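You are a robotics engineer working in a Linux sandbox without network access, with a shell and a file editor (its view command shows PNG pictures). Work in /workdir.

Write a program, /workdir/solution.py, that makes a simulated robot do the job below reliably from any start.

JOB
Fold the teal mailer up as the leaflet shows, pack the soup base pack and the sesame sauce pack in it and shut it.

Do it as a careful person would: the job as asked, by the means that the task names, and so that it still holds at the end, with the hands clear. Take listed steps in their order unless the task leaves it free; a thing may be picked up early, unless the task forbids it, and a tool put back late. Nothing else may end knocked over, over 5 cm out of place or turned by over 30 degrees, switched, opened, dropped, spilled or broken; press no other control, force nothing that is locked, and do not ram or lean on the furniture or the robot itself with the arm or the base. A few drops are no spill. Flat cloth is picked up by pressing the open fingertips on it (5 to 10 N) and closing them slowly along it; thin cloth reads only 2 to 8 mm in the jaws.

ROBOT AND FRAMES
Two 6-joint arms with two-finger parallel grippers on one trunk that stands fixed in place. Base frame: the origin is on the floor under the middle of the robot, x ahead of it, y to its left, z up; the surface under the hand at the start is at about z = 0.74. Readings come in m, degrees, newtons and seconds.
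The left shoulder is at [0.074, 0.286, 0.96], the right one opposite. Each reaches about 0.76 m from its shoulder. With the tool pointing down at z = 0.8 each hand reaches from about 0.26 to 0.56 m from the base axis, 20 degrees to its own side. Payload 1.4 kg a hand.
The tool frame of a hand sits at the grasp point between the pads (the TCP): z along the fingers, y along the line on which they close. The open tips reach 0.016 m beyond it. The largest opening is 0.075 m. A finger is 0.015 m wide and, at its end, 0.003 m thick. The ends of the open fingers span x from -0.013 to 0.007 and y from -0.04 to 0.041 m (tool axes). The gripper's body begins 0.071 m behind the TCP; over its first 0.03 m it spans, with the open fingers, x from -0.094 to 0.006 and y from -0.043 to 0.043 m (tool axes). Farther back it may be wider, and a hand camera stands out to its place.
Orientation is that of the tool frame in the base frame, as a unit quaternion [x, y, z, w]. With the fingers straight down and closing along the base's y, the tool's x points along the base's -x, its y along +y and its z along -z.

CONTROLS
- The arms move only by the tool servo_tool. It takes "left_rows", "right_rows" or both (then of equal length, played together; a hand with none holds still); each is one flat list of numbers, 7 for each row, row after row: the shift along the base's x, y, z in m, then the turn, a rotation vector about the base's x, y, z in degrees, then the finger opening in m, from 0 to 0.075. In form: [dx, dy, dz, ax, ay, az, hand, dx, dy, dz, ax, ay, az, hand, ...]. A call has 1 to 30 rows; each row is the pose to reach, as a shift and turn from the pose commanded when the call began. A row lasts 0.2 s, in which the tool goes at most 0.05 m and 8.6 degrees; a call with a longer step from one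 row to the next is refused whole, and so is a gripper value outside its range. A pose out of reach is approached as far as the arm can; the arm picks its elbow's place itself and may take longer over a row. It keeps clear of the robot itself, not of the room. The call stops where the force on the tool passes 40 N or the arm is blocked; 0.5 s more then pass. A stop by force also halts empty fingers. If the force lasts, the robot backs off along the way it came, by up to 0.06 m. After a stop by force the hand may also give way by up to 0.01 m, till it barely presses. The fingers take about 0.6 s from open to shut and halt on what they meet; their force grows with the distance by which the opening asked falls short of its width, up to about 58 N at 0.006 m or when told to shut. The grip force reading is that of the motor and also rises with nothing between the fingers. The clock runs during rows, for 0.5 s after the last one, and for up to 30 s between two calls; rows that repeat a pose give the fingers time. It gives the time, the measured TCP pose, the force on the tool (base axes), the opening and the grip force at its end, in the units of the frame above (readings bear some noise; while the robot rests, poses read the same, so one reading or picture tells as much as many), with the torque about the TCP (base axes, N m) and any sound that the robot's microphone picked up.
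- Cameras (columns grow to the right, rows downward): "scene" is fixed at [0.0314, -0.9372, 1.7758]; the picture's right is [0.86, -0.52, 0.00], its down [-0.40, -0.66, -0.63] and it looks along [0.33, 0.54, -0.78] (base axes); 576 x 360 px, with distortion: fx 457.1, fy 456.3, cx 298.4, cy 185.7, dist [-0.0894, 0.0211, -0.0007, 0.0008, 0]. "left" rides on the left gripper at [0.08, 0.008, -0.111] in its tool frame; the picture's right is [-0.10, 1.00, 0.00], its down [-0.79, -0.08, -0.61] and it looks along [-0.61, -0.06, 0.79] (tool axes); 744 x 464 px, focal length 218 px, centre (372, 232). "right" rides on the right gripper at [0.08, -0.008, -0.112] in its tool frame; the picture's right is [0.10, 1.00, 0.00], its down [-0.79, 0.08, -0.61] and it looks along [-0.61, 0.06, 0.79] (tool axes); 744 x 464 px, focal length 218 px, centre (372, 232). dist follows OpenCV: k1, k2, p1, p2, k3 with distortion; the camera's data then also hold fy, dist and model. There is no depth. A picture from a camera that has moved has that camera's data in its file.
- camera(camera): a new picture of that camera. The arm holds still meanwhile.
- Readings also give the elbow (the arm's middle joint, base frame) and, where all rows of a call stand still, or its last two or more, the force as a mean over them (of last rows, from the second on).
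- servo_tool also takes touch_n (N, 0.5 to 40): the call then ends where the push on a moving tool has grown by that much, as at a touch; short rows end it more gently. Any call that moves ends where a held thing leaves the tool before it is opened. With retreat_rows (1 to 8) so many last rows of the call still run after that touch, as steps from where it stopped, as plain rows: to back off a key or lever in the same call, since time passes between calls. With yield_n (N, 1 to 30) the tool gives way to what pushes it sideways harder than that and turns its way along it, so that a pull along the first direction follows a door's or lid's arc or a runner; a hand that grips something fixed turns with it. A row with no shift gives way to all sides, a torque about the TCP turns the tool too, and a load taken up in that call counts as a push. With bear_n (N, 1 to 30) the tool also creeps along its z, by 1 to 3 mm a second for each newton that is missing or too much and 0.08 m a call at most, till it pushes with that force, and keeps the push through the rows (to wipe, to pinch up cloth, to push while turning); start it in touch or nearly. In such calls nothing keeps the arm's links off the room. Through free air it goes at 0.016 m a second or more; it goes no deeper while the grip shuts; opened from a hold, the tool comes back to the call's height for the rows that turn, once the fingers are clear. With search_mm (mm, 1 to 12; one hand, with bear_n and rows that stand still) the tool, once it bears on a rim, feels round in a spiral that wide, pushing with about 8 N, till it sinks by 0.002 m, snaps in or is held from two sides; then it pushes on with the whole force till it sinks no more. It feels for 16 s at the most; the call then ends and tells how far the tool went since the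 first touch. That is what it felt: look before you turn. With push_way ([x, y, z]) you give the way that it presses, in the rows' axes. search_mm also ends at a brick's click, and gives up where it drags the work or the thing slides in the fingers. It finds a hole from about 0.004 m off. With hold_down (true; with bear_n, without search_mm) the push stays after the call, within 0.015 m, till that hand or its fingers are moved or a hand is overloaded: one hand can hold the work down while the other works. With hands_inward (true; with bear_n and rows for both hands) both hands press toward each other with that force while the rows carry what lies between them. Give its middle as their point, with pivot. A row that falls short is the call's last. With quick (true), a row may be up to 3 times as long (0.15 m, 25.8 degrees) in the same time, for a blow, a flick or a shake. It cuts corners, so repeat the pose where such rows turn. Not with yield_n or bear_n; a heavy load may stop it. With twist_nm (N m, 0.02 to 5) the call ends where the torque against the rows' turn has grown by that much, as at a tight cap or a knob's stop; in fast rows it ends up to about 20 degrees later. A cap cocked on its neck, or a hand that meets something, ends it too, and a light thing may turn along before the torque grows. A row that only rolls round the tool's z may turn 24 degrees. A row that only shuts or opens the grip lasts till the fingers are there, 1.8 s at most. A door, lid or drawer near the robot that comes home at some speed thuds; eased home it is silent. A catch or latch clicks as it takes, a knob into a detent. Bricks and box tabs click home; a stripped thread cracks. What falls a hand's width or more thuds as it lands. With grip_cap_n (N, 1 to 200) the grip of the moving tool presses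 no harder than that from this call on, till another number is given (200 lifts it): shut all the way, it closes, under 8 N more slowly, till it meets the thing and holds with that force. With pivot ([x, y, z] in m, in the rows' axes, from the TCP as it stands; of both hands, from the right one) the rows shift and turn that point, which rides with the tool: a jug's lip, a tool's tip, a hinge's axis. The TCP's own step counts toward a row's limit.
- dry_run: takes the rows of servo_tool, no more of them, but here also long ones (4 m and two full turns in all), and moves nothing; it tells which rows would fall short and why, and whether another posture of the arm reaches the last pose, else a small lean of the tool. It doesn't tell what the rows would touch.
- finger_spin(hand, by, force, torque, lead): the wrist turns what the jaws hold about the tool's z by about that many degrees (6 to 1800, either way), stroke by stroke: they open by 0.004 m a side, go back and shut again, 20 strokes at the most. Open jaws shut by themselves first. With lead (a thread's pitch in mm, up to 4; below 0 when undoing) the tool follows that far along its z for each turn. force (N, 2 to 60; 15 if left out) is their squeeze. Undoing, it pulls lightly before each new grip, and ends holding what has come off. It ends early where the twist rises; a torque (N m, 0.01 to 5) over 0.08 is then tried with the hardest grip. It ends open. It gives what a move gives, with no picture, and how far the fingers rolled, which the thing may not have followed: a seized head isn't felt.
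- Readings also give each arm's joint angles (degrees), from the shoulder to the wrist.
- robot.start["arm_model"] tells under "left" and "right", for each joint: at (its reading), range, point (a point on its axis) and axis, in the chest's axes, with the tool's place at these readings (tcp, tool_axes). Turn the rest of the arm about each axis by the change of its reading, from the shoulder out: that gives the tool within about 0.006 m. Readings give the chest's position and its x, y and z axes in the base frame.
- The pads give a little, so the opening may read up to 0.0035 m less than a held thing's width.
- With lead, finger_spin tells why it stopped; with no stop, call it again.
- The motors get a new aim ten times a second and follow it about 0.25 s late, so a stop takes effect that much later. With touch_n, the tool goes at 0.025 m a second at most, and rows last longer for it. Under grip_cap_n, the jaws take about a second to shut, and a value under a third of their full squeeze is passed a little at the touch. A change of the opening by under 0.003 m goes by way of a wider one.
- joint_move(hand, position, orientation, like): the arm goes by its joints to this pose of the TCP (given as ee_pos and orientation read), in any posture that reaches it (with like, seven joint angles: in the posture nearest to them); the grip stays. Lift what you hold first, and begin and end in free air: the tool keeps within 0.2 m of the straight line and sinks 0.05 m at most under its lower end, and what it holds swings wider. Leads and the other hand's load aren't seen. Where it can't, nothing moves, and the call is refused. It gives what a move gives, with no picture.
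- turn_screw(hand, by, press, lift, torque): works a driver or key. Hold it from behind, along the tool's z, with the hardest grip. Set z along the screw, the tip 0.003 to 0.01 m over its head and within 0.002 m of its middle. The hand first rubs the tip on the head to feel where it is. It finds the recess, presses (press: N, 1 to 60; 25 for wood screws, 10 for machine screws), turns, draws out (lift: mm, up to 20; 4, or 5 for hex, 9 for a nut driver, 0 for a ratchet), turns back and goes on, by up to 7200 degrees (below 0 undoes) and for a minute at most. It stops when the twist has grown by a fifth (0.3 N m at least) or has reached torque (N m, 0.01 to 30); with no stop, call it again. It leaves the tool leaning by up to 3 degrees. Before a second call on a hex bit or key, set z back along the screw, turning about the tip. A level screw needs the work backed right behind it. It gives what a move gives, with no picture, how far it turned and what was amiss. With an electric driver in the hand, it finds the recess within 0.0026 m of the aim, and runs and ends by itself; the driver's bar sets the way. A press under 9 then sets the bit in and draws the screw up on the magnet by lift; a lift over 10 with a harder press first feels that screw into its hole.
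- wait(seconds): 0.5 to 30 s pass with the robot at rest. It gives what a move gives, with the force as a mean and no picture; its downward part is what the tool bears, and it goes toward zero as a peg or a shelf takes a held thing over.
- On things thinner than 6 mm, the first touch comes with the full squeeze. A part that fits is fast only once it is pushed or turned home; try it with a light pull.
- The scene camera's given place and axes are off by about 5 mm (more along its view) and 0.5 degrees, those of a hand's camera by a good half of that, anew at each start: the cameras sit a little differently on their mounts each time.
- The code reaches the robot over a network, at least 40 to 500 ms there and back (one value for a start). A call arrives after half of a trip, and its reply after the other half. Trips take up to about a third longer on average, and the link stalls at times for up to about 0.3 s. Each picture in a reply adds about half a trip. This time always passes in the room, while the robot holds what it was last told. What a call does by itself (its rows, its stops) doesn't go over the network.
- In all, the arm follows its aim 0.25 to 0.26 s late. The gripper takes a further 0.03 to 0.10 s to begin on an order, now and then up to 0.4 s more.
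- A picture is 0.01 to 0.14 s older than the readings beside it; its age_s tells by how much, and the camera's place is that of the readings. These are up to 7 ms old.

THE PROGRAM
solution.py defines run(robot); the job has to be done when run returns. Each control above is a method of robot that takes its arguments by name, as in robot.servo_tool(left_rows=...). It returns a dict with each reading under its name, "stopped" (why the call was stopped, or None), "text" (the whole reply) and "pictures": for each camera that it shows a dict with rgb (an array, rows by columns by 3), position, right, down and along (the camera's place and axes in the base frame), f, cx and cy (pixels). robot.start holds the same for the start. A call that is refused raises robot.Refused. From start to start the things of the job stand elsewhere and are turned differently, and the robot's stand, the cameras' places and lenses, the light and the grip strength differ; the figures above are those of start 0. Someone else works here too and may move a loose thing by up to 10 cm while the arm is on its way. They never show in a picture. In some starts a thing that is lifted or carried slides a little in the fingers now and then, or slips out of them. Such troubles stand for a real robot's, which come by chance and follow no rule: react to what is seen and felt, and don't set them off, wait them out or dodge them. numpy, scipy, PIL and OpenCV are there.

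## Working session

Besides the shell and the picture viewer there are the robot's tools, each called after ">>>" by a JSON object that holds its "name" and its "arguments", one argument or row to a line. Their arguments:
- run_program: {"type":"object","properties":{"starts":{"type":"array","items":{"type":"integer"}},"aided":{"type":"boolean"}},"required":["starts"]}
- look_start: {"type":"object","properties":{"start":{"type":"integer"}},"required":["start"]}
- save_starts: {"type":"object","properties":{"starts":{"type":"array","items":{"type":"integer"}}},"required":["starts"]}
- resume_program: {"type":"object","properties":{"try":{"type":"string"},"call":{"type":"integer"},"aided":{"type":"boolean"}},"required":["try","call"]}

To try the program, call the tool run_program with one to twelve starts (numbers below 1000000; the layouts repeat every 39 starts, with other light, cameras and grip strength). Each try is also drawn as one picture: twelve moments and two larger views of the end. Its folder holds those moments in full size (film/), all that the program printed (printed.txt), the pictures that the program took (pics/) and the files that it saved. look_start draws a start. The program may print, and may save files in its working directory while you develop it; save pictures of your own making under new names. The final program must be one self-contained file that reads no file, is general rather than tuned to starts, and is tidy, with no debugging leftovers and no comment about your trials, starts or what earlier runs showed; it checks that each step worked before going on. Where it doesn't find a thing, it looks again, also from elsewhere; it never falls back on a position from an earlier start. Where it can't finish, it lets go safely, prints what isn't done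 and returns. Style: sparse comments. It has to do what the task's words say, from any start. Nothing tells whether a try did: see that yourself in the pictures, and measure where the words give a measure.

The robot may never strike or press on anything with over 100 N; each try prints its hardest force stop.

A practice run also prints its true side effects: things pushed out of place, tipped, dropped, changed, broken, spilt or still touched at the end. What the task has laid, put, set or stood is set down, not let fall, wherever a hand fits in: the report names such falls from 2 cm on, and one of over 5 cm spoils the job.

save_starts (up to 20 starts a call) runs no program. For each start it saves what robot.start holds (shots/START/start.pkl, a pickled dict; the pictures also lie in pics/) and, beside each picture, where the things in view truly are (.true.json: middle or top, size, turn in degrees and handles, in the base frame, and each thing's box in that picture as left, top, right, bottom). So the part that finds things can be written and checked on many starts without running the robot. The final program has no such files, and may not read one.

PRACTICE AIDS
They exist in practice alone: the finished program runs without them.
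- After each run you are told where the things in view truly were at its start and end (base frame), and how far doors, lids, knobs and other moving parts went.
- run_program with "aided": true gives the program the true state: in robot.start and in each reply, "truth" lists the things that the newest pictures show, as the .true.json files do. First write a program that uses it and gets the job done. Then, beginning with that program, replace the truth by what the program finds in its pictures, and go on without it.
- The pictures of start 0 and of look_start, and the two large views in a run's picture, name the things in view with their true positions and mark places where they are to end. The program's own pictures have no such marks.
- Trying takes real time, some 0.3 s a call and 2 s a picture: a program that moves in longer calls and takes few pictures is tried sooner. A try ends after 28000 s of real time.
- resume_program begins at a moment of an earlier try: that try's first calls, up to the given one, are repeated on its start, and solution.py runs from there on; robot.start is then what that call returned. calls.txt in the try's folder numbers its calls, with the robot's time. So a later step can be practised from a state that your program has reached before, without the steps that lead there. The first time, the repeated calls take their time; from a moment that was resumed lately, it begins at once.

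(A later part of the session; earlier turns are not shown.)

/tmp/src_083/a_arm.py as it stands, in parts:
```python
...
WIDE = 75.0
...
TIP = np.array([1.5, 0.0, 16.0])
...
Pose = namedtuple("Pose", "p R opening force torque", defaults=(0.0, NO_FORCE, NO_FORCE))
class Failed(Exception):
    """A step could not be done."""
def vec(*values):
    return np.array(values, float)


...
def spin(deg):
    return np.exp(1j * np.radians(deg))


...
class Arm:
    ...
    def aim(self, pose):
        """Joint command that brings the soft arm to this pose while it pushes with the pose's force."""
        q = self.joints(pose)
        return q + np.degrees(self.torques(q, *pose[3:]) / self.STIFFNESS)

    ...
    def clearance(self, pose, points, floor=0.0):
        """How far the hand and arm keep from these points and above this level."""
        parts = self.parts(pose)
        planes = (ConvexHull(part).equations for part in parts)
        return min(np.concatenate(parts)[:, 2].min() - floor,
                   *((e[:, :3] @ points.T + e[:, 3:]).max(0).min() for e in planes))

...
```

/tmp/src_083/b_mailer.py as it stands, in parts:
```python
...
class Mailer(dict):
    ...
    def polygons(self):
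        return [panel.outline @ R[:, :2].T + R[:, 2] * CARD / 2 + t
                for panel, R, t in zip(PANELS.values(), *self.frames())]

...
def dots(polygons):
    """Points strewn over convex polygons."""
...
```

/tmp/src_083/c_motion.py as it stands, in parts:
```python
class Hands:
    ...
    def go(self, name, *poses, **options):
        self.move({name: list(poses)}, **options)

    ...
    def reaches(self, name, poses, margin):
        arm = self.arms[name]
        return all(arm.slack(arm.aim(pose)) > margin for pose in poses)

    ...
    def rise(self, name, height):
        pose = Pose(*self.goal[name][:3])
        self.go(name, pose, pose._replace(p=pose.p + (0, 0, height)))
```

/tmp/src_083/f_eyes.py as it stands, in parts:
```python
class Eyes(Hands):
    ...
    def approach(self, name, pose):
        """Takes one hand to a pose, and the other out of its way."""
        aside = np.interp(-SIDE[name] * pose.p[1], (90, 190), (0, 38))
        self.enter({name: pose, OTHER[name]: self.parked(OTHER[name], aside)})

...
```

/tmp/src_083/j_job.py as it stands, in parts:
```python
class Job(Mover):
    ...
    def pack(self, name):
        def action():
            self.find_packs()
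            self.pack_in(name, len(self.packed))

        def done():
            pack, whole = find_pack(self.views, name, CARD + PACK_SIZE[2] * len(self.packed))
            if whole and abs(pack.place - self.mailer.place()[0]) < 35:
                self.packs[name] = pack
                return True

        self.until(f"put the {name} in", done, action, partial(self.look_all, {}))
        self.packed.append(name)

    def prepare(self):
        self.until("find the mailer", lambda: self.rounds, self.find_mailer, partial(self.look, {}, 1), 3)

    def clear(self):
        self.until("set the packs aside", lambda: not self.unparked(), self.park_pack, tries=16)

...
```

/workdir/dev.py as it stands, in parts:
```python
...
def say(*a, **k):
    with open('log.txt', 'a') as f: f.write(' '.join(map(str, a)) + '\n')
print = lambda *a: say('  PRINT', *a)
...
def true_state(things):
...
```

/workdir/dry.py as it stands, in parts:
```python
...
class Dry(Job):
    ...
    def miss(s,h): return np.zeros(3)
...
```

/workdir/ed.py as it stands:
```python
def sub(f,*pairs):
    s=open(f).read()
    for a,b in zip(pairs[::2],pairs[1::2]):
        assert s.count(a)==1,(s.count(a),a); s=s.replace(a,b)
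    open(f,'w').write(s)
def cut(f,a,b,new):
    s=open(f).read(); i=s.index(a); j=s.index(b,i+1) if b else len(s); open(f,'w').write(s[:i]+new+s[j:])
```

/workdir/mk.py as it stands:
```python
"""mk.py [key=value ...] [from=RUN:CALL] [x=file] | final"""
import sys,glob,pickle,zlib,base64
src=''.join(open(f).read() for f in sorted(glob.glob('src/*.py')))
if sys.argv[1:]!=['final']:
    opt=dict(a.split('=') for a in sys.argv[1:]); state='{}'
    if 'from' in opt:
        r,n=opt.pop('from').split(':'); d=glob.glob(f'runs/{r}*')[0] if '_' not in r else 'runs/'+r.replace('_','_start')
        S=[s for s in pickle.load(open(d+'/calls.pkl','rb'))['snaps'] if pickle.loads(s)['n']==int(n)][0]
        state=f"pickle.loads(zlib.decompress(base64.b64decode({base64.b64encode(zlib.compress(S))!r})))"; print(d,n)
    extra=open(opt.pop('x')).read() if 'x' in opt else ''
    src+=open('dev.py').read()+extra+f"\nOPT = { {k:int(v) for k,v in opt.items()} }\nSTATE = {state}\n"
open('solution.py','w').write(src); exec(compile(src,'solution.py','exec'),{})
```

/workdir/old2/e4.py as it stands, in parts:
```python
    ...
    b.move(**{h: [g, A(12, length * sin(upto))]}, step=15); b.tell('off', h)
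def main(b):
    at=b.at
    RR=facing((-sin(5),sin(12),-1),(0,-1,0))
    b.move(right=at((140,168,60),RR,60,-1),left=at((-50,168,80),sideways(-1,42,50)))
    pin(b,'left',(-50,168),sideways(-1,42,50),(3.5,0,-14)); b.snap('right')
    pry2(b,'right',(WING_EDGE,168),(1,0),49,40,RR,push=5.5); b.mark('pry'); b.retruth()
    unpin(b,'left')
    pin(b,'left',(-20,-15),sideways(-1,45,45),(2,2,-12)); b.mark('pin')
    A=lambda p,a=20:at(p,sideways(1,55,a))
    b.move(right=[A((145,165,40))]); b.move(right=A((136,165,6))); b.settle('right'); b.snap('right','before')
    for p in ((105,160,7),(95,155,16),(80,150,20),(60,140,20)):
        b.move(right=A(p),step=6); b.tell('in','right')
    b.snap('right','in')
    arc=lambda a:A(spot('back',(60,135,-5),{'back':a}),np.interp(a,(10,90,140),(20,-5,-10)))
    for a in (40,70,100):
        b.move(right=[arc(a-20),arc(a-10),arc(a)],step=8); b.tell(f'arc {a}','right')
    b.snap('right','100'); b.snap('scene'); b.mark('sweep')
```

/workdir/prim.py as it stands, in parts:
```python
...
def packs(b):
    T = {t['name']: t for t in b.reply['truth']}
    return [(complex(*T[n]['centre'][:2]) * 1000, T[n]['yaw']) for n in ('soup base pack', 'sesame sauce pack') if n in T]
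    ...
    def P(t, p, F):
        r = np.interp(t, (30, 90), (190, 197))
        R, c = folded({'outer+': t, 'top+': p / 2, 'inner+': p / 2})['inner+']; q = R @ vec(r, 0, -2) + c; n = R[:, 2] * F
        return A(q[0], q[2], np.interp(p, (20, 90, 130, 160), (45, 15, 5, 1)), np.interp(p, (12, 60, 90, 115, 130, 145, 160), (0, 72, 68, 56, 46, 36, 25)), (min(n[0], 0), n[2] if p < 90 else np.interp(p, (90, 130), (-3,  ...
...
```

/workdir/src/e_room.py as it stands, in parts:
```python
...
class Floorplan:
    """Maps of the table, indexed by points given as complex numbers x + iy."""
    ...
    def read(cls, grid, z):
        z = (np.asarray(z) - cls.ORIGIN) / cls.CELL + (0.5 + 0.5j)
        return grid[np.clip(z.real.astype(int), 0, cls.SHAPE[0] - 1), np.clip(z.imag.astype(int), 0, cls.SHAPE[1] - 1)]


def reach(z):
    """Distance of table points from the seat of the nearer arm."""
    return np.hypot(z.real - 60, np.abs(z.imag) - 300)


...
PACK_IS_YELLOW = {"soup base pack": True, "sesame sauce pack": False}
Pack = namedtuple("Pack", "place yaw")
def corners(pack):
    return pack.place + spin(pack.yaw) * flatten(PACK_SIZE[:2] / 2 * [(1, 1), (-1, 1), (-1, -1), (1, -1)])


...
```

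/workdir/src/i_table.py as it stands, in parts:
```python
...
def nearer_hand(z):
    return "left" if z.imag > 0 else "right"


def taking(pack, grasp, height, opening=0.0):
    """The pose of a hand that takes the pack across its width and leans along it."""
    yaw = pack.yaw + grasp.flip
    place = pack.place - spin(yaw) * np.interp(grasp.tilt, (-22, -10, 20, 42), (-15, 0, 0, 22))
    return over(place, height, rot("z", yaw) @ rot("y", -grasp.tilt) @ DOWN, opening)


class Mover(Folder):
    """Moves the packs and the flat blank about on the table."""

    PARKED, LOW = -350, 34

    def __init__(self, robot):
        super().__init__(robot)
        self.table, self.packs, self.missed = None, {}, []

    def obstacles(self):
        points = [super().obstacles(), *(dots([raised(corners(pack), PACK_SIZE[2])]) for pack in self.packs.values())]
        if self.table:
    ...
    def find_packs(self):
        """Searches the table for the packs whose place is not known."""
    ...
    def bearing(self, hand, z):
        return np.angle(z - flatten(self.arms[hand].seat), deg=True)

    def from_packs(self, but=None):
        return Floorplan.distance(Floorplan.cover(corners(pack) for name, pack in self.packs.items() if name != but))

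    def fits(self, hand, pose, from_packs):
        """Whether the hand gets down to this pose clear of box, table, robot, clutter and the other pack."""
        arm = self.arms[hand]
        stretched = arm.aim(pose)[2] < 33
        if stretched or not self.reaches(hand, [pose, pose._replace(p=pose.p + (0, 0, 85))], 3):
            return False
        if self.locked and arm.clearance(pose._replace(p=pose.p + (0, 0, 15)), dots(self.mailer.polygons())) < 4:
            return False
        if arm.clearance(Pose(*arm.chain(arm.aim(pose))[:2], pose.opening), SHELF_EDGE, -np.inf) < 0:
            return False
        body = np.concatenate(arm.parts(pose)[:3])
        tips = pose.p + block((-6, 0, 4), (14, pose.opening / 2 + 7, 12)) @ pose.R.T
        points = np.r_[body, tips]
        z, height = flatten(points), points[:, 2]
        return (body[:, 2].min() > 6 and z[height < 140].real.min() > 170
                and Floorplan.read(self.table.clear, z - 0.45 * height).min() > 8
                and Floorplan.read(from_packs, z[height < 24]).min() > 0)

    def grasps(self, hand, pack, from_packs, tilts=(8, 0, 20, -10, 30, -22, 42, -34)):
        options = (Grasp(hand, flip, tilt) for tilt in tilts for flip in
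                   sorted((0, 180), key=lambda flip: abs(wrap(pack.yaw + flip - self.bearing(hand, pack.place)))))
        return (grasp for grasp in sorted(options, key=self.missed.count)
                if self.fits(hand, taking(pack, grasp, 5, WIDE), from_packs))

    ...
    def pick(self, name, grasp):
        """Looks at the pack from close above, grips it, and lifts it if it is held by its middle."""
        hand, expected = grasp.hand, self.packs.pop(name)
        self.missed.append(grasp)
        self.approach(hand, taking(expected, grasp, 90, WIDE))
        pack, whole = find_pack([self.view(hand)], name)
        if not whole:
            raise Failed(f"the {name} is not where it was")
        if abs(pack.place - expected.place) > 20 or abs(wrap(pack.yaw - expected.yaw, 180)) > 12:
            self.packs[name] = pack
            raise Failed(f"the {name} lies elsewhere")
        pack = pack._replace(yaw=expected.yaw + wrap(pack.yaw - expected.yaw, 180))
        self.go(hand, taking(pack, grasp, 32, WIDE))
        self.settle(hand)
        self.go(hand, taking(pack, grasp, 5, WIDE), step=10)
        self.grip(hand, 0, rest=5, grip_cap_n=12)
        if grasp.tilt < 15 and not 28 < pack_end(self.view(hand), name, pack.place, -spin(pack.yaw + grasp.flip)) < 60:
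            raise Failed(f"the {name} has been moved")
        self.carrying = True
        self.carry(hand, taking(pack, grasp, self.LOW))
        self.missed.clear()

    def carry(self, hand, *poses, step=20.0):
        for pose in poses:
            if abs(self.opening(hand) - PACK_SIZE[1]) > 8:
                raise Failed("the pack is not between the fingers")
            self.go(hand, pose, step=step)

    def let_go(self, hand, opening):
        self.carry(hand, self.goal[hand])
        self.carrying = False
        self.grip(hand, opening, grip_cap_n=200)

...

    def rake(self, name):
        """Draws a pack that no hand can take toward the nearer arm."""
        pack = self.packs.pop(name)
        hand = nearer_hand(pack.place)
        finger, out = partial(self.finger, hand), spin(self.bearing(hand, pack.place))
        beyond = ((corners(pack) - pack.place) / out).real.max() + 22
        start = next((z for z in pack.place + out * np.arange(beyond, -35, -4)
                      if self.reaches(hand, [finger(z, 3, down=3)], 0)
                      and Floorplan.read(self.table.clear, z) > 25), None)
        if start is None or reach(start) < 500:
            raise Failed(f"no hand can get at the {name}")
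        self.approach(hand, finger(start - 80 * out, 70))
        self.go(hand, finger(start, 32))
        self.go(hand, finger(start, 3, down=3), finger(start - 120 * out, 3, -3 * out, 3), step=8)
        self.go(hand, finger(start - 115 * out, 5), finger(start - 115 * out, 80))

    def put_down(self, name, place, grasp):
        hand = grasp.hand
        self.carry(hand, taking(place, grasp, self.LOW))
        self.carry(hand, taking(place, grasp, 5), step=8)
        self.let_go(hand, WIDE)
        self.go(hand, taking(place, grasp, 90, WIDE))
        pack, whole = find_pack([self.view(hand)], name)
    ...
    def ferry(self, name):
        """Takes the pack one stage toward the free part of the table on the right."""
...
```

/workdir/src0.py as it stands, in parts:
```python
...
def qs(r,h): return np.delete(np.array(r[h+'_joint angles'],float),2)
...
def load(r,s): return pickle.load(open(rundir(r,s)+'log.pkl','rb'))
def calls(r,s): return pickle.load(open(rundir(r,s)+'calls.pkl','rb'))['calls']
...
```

```bash
cd /workdir && python3 - <<'E'
from src0 import *
import os
for d in sorted(glob.glob('runs/0[78]*')):
    if not os.path.exists(d+'/calls.pkl'): continue
    try: C=pickle.load(open(d+'/calls.pkl','rb'))['calls']
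    except Exception: continue
    for c in C:
        if c['at'][0].startswith('rake'):
            h=c['hands'][0]; G,P=Pose(*c['goal'][h]),Pose(*c['pose'][h])
            print(d[5:],c['n'],np.round(P.p+P.R@TIP),'goal',np.round(G.p+G.R@TIP),c['reply'][h+'_wrist_force'],c['truth'][1])
E
```

```text
072_start19 85 [727.  17.  47.] goal [722.  14.  32.] [-9.5, -5.0, 4.1] {'soup': (411, -626, 8, -43, 0), 'sesa': (688, 5, 8, -2, 0)}
072_start19 86 [617. -32.   4.] goal [614. -37.   3.] [5.4, 2.9, 1.4] {'soup': (411, -626, 8, -43, 0), 'sesa': (666, -29, 8, 17, 0)}
072_start19 87 [614. -35.  73.] goal [618. -35.  80.] [-0.7, -0.7, -2.3] {'soup': (411, -626, 8, -43, 0), 'sesa': (666, -29, 8, 17, 0)}
073_start19 80 [723.  15.  38.] goal [722.  14.  32.] [-9.6, -6.0, 2.0] {'soup': (413, -626, 8, -43, 0), 'sesa': (688, 5, 8, -2, 0)}
073_start19 81 [612. -35.   3.] goal [613. -37.   3.] [-1.0, -2.4, 4.0] {'soup': (413, -626, 8, -43, 0), 'sesa': (660, -32, 8, 15, 0)}
073_start19 82 [617. -35.  78.] goal [618. -35.  80.] [6.3, 4.0, -2.1] {'soup': (413, -626, 8, -43, 0), 'sesa': (660, -32, 8, 15, 0)}
075_start53 79 [702.  77.  36.] goal [703.  78.  32.] [4.2, -2.6, -1.9] {'soup': (432, -447, 8, 158, 0), 'sesa': (649, 102, 8, 94, 0)}
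075_start53 80 [589. 120.   2.] goal [590. 117.   3.] [5.5, -1.7, 3.1] {'soup': (432, -447, 8, 158, 0), 'sesa': (540, 138, 8, 100, 0)}
075_start53 81 [592. 117.  76.] goal [594. 116.  80.] [5.8, -2.0, -1.3] {'soup': (432, -447, 8, 158, 0), 'sesa': (539, 138, 8, 100, 0)}
076_start58 77 [732.  -5.  42.] goal [730.  -9.  32.] [-9.8, -6.0, 1.7] {'soup': (411, -625, 8, -43, 0), 'sesa': (688, 5, 8, -2, 0)}
076_start58 78 [630. -52.  19.] goal [620. -56.   3.] [4.2, 2.7, 4.6] {'soup': (411, -625, 8, -43, 0), 'sesa': (640, -17, 8, -2, 0)}
076_start58 79 [625. -55.  79.] goal [624. -55.  80.] [7.0, 3.1, -2.1] {'soup': (411, -625, 8, -43, 0), 'sesa': (640, -17, 8, -2, 0)}
078_start53 163 [706.  77.  34.] goal [707.  80.  32.] [-7.1, 2.3, 1.6] {'soup': (428, -444, 8, 158, 0), 'sesa': (649, 102, 8, 94, 0)}
078_start53 164 [595. 118.   2.] goal [593. 119.   3.] [2.4, -1.4, 2.4] {'soup': (428, -444, 8, 158, 0), 'sesa': (554, 139, 8, 88, 0)}
078_start53 165 [598. 116.  75.] goal [598. 117.  80.] [0.2, 1.0, -0.9] {'soup': (428, -444, 8, 158, 0), 'sesa': (553, 139, 8, 88, 0)}
079_start131 109 [703.  77.  35.] goal [704.  77.  32.] [4.0, -1.7, -1.7] {'soup': (435, -447, 8, 158, 0), 'sesa': (649, 102, 8, 94, 0)}
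079_start131 110 [588. 119.   2.] goal [590. 117.   3.] [7.8, -2.0, 1.9] {'soup': (435, -447, 8, 158, 0), 'sesa': (539, 139, 8, 101, 0)}
079_start131 111 [594. 115.  77.] goal [595. 115.  80.] [-0.8, -0.2, -1.4] {'soup': (435, -447, 8, 158, 0), 'sesa': (539, 139, 8, 100, 0)}
083_start253 111 [715.   5.  32.] goal [720.   7.  32.] [-10.6, 6.1, 3.0] {'soup': (415, -626, 8, -43, 0), 'sesa': (688, 5, 8, -2, 0)}
083_start253 112 [618.  54.  12.] goal [610.  56.   3.] [-1.0, 1.5, 5.1] {'soup': (415, -626, 8, -43, 0), 'sesa': (674, 12, 8, 0, 0)}
083_start253 113 [614.  53.  77.] goal [615.  54.  80.] [1.7, -0.6, -1.0] {'soup': (415, -626, 8, -43, 0), 'sesa': (674, 12, 8, 0, 0)}
083_start253 126 [728.   3.  39.] goal [729.  -1.  32.] [-11.1, -6.0, 2.8] {'soup': (415, -626, 8, -43, 0), 'sesa': (674, 12, 8, 0, 0)}
083_start253 127 [630. -45.  18.] goal [619. -50.   3.] [6.5, 3.4, 2.6] {'soup': (415, -626, 8, -43, 0), 'sesa': (616, -20, 8, 0, 0)}
083_start253 128 [625. -50.  78.] goal [624. -48.  80.] [-1.6, -0.3, -2.4] {'soup': (415, -626, 8, -43, 0), 'sesa': (616, -20, 8, 0, 0)}
```

```bash
cd /workdir && python3 - <<'E'
from src0 import *
for r,s,a,b,n in ((84,279,109,122,'sesa'),(84,289,104,124,'sesa'),(84,297,107,121,'sesa'),(84,301,90,104,'soup')):
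    print(s)
    for c in calls(r,s):
        if a<=c['n']<=b:
            h=c['hands'][0]; G,P=Pose(*c['goal'][h]),Pose(*c['pose'][h])
            if (P.p+P.R@TIP)[2]<120: print(c['n'],c['at'][0][:9],np.round(P.p+P.R@TIP),'goal',np.round(G.p+G.R@TIP),'o',round(P.opening),c['truth'][1].get(n))
E
```

```text
279
110 enter:942 [531. 111.  89.] goal [533. 111.  90.] o 75 (531, 128, 8, 175, 0)
113 pick:1636 [530. 114.  34.] goal [529. 114.  32.] o 75 (515, 138, 9, 174, 0)
114 settle:49 [528. 114.  32.] goal [529. 114.  32.] o 75 (476, 165, 8, 171, 0)
115 pick:1638 [529. 113.   6.] goal [529. 114.   5.] o 75 (476, 165, 8, 171, 0)
116 pick:1639 [528. 115.   3.] goal [529. 114.   5.] o 0 (476, 165, 8, 171, 0)
117 back_off: [528. 115.   3.] goal [529. 114.   5.] o 30 (476, 165, 8, 171, 0)
118 back_off: [508. 120.  68.] goal [505. 117.  71.] o 30 (476, 165, 8, 171, 0)
289
105 enter:942 [548. -38.  79.] goal [550. -36.  90.] o 75 (536, -43, 8, -96, 0)
111 pick:1636 [564. -27.  37.] goal [559. -28.  32.] o 75 (536, -43, 8, -96, 0)
112 settle:49 [563. -28.  39.] goal [559. -28.  32.] o 75 (529, -42, 8, -96, 0)
113 settle:49 [552. -32.  29.] goal [559. -28.  32.] o 75 (529, -42, 8, -96, 0)
114 settle:49 [555. -29.  21.] goal [559. -28.  32.] o 75 (529, -42, 8, -96, 0)
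115 pick:1638 [560. -27.  20.] goal [559. -28.   5.] o 75 (530, -41, 8, -96, 0)
116 pick:1639 [562. -21.  19.] goal [559. -28.   5.] o 0 (566, -37, 8, -94, 0)
121 back_off: [567. -19.  20.] goal [559. -28.   5.] o 30 (558, -35, 8, -95, 0)
122 back_off: [557. -37.  67.] goal [558. -40.  74.] o 30 (555, -37, 8, -95, 0)
297
108 enter:942 [447.  85.  93.] goal [447.  81.  90.] o 75 (464, 75, 8, 176, 0)
111 pick:1636 [450.  81.  34.] goal [452.  77.  32.] o 75 (436, 68, 8, 177, 0)
112 settle:49 [450.  73.  27.] goal [452.  77.  32.] o 75 (407, 60, 8, 179, 0)
113 settle:49 [452.  77.  34.] goal [452.  77.  32.] o 75 (407, 60, 8, 179, 0)
114 settle:49 [454.  76.  34.] goal [452.  77.  32.] o 75 (407, 60, 8, 179, 0)
115 pick:1638 [455.  77.  19.] goal [452.  77.   5.] o 75 (408, 60, 8, 179, 0)
116 pick:1639 [459.  77.  19.] goal [452.  77.   5.] o 0 (411, 82, 8, -164, 0)
119 back_off: [460.  78.  20.] goal [452.  77.   5.] o 30 (412, 78, 8, -167, 0)
120 back_off: [419.  79.  64.] goal [417.  79.  66.] o 30 (412, 78, 8, -168, 0)
301
91 enter:942 [420. 135.  94.] goal [420. 137.  90.] o 75 (434, 145, 8, -129, 0)
94 pick:1636 [420. 137.  36.] goal [419. 137.  32.] o 75 (446, 131, 9, -130, 0)
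95 settle:49 [419. 137.  33.] goal [419. 137.  32.] o 75 (480, 93, 8, -133, 0)
96 settle:49 [418. 138.  30.] goal [419. 137.  32.] o 75 (480, 93, 8, -133, 0)
97 settle:49 [418. 138.  31.] goal [419. 137.  32.] o 75 (480, 93, 8, -133, 0)
98 pick:1638 [420. 139.   8.] goal [419. 137.   5.] o 75 (480, 92, 8, -133, 0)
99 pick:1639 [418. 138.   3.] goal [419. 137.   5.] o 0 (480, 92, 8, -133, 0)
102 back_off: [422. 136.   4.] goal [419. 137.   5.] o 30 (480, 92, 8, -133, 0)
103 back_off: [397. 110.  60.] goal [397. 110.  66.] o 30 (480, 92, 8, -133, 0)
```

```bash
cd /workdir && python3 - <<'E'
from src0 import *
import os
out=[]
for d in sorted(glob.glob('runs/0[78]*')):
    if int(d[5:8])<76 or not os.path.exists(d+'/calls.pkl'): continue
    C=pickle.load(open(d+'/calls.pkl','rb'))['calls']
    for a,c in zip(C,C[1:]):
        if a['at'][0].startswith('pick') and c['at'][0].startswith('pick'):
            h=c['hands'][0]; G,P,G2,P2=Pose(*a['goal'][h]),Pose(*a['pose'][h]),Pose(*c['goal'][h]),Pose(*c['pose'][h])
            if G.opening>70 and G2.opening==0:
                m=P.p+P.R@TIP-G.p-G.R@TIP; out.append((m[2],np.hypot(*m[:2]),qs(a['reply'],h)[2],P2.opening,int(d[5:8]),int(d.split('start')[1])))
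o=np.array(out); print(len(o)); print(o[np.argsort(-o[:,0])[:10]].round(0)); print(o[np.argsort(o[:,2])[:16]].round(0))
E
```

```text
295
[[ 15.   2.  34.   0.  84. 289.]
 [ 14.   3.  63.   0.  84. 297.]
 [ 11.   1.  82.   0.  79. 132.]
 [  9.   3.  38.  52.  83. 235.]
 [  9.   2.  48.  52.  78.  53.]
 [  7.   2.  68.  52.  77.  71.]
 [  7.   1.  75.  51.  77.  67.]
 [  7.   2.  50.  52.  79. 131.]
 [  6.   1.  71.  52.  84. 300.]
 [  6.   2.  50.  52.  83. 264.]]
[[ 15.   2.  34.   0.  84. 289.]
 [  9.   3.  38.  52.  83. 235.]
 [  4.   2.  39.  52.  84. 276.]
 [  1.   2.  39.  52.  83. 212.]
 [  4.   2.  39.  52.  77.  70.]
 [  2.   0.  39.  52.  83. 236.]
 [  2.   2.  40.  52.  79. 120.]
 [  0.   3.  40.  52.  84. 286.]
 [ -1.   1.  43.  52.  79. 150.]
 [  2.   2.  45.  52.  76.  44.]
 [  3.   0.  45.  52.  76.  52.]
 [  0.   1.  46.  52.  76.  40.]
 [  2.   0.  47.  52.  76.  49.]
 [  4.   2.  47.  52.  79. 132.]
 [  5.   2.  47.  52.  77.  62.]
 [  2.   1.  48.  52.  83. 244.]]
```

```bash
cd /workdir && python3 - <<'E'
from ed import *
f='src/i_table.py'
sub(f,'PARKED, LOW = -350, 34','PARKED, LOW = -350, 48','arm.aim(pose)[2] < 33','arm.aim(pose)[2] < 37',
'''    def fits(self, hand, pose, from_packs):
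''','''    def hits_box(self, hand, pose):
        above = pose._replace(p=pose.p + (0, 0, 15))
        return self.locked and self.arms[hand].clearance(above, dots(self.mailer.polygons())) < 4

    def fits(self, hand, pose, from_packs):
''',
'''        if self.locked and arm.clearance(pose._replace(p=pose.p + (0, 0, 15)), dots(self.mailer.polygons())) < 4:
''','''        if self.hits_box(hand, pose):
''',
'''        self.go(hand, taking(pack, grasp, 5, WIDE), step=10)
''','''        self.go(hand, taking(pack, grasp, 5, WIDE), step=10)
        if self.miss(hand)[2] > 10.5:
            raise Failed(f"a finger came down on the {name}")
''')
cut(f,'    def rake(self, name):','        self.approach(hand, finger(start - 80','''    def rake(self, name):
        """Slides a pack that no hand can take: toward the nearer arm if it is far, else lengthwise into the open."""
        pack = self.packs.pop(name)
        hand = nearer_hand(pack.place)
        finger = partial(self.finger, hand)
        space = np.min([self.table.on_table, self.table.clear, self.from_packs() + 20], 0)

        def room(out):
            return Floorplan.read(space, pack.place - 100 * out)

        def free(z):
            pose = finger(z, 3, down=3)
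            return (self.reaches(hand, [pose], 0) and Floorplan.read(self.table.clear, z) > 25
                    and not self.hits_box(hand, pose))

        ends = [spin(self.bearing(hand, pack.place))] if reach(pack.place) > 480 else spin(pack.yaw + vec(0, 180))
        strokes = ((z, out) for out in sorted(ends, key=room, reverse=True) if room(out) > 20 for z in
                   pack.place + out * np.arange(((corners(pack) - pack.place) / out).real.max() + 22, -35, -4))
        start, out = next(((z, out) for z, out in strokes if free(z) and free(z - 120 * out)), (None, None))
        if start is None:
            raise Failed(f"no hand can get at the {name}")
''')
sub('src/j_job.py','done, action, partial(self.look_all, {}))','done, action, partial(self.look_all, {}), 8)')
open('faults2.py','w').write('''
def main(b):
    b.prepare(); b.clear()
    soup, ses = PACK_IS_YELLOW
    g = next(b.grasps('right', b.packs[ses], b.from_packs(ses)))
    b.k = 20; b.pick(ses, g); P = b.packs[soup]
    side = max((1j, -1j), key=lambda k: min(Floorplan.read(m, P.place + 62*k*spin(P.yaw)) for m in (b.table.on_table, b.table.clear)))
    place = Pack(P.place + 61*side*spin(P.yaw), P.yaw)
    g2 = next(b.grasps('right', place, np.full(Floorplan.SHAPE, 999.), [g.tilt]))
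    b.carry('right', taking(place, g2, 48)); b.carry('right', taking(place, g2, 5), step=8); b.let_go('right', 58); b.rise('right', 80)
    b.packs.clear(); b.k = 21
    for _ in range(2): b.find_packs(); b.ferry(soup)
    say('END', true_state(b.robot.truth)[1])
    raise Quit
''')
E
cp o2.txt o1.txt; seq 0 38 | xargs -P 2 -n 20 python3 dry.py 2 2>&1 | grep -v '^   ' | sort -n > o2.txt; diff <(sed -E 's/ \[.*//' o1.txt) <(sed -E 's/( [0-9]+){3}$//' o2.txt); grep RAKE o2.txt; python3 mk.py x=faults2.py
```

```text
1c1
< 0  r8>430-585j r8>315-650j
---
> 0  r8>435-580j r8>310-635j
10c10
< 9  r8>420-450j l8>390+20j r8>295-515j
---
> 9  r8>420-450j l8>385+25j r8>295-515j
14c14
< 13  r20>440-490j r42>315-455j
---
> 13  r20>440-490j r42>295-480j
16,17c16,17
< 15  l8>380+0j r8>420-480j RAKE l20>380+0j r8>345-570j
< 16  r8>400-585j r30>330-685j
---
> 15  l8>380+0j r8>420-480j l42>380+0j r8>345-570j
> 16  r8>405-585j r30>335-685j
23c23
< 22  r20>420-460j r42>350-565j
---
> 22  r20>425-460j r42>350-560j
28c28
< 27  r8>405-600j r42>320-690j
---
> 27  r8>410-600j r-22>325-690j
14  r0>420-450j RAKE l-10>395+15j r8>345-550j 39 311 2
19  r8>390-640j RAKE r42>350-720j 29 246 2
```

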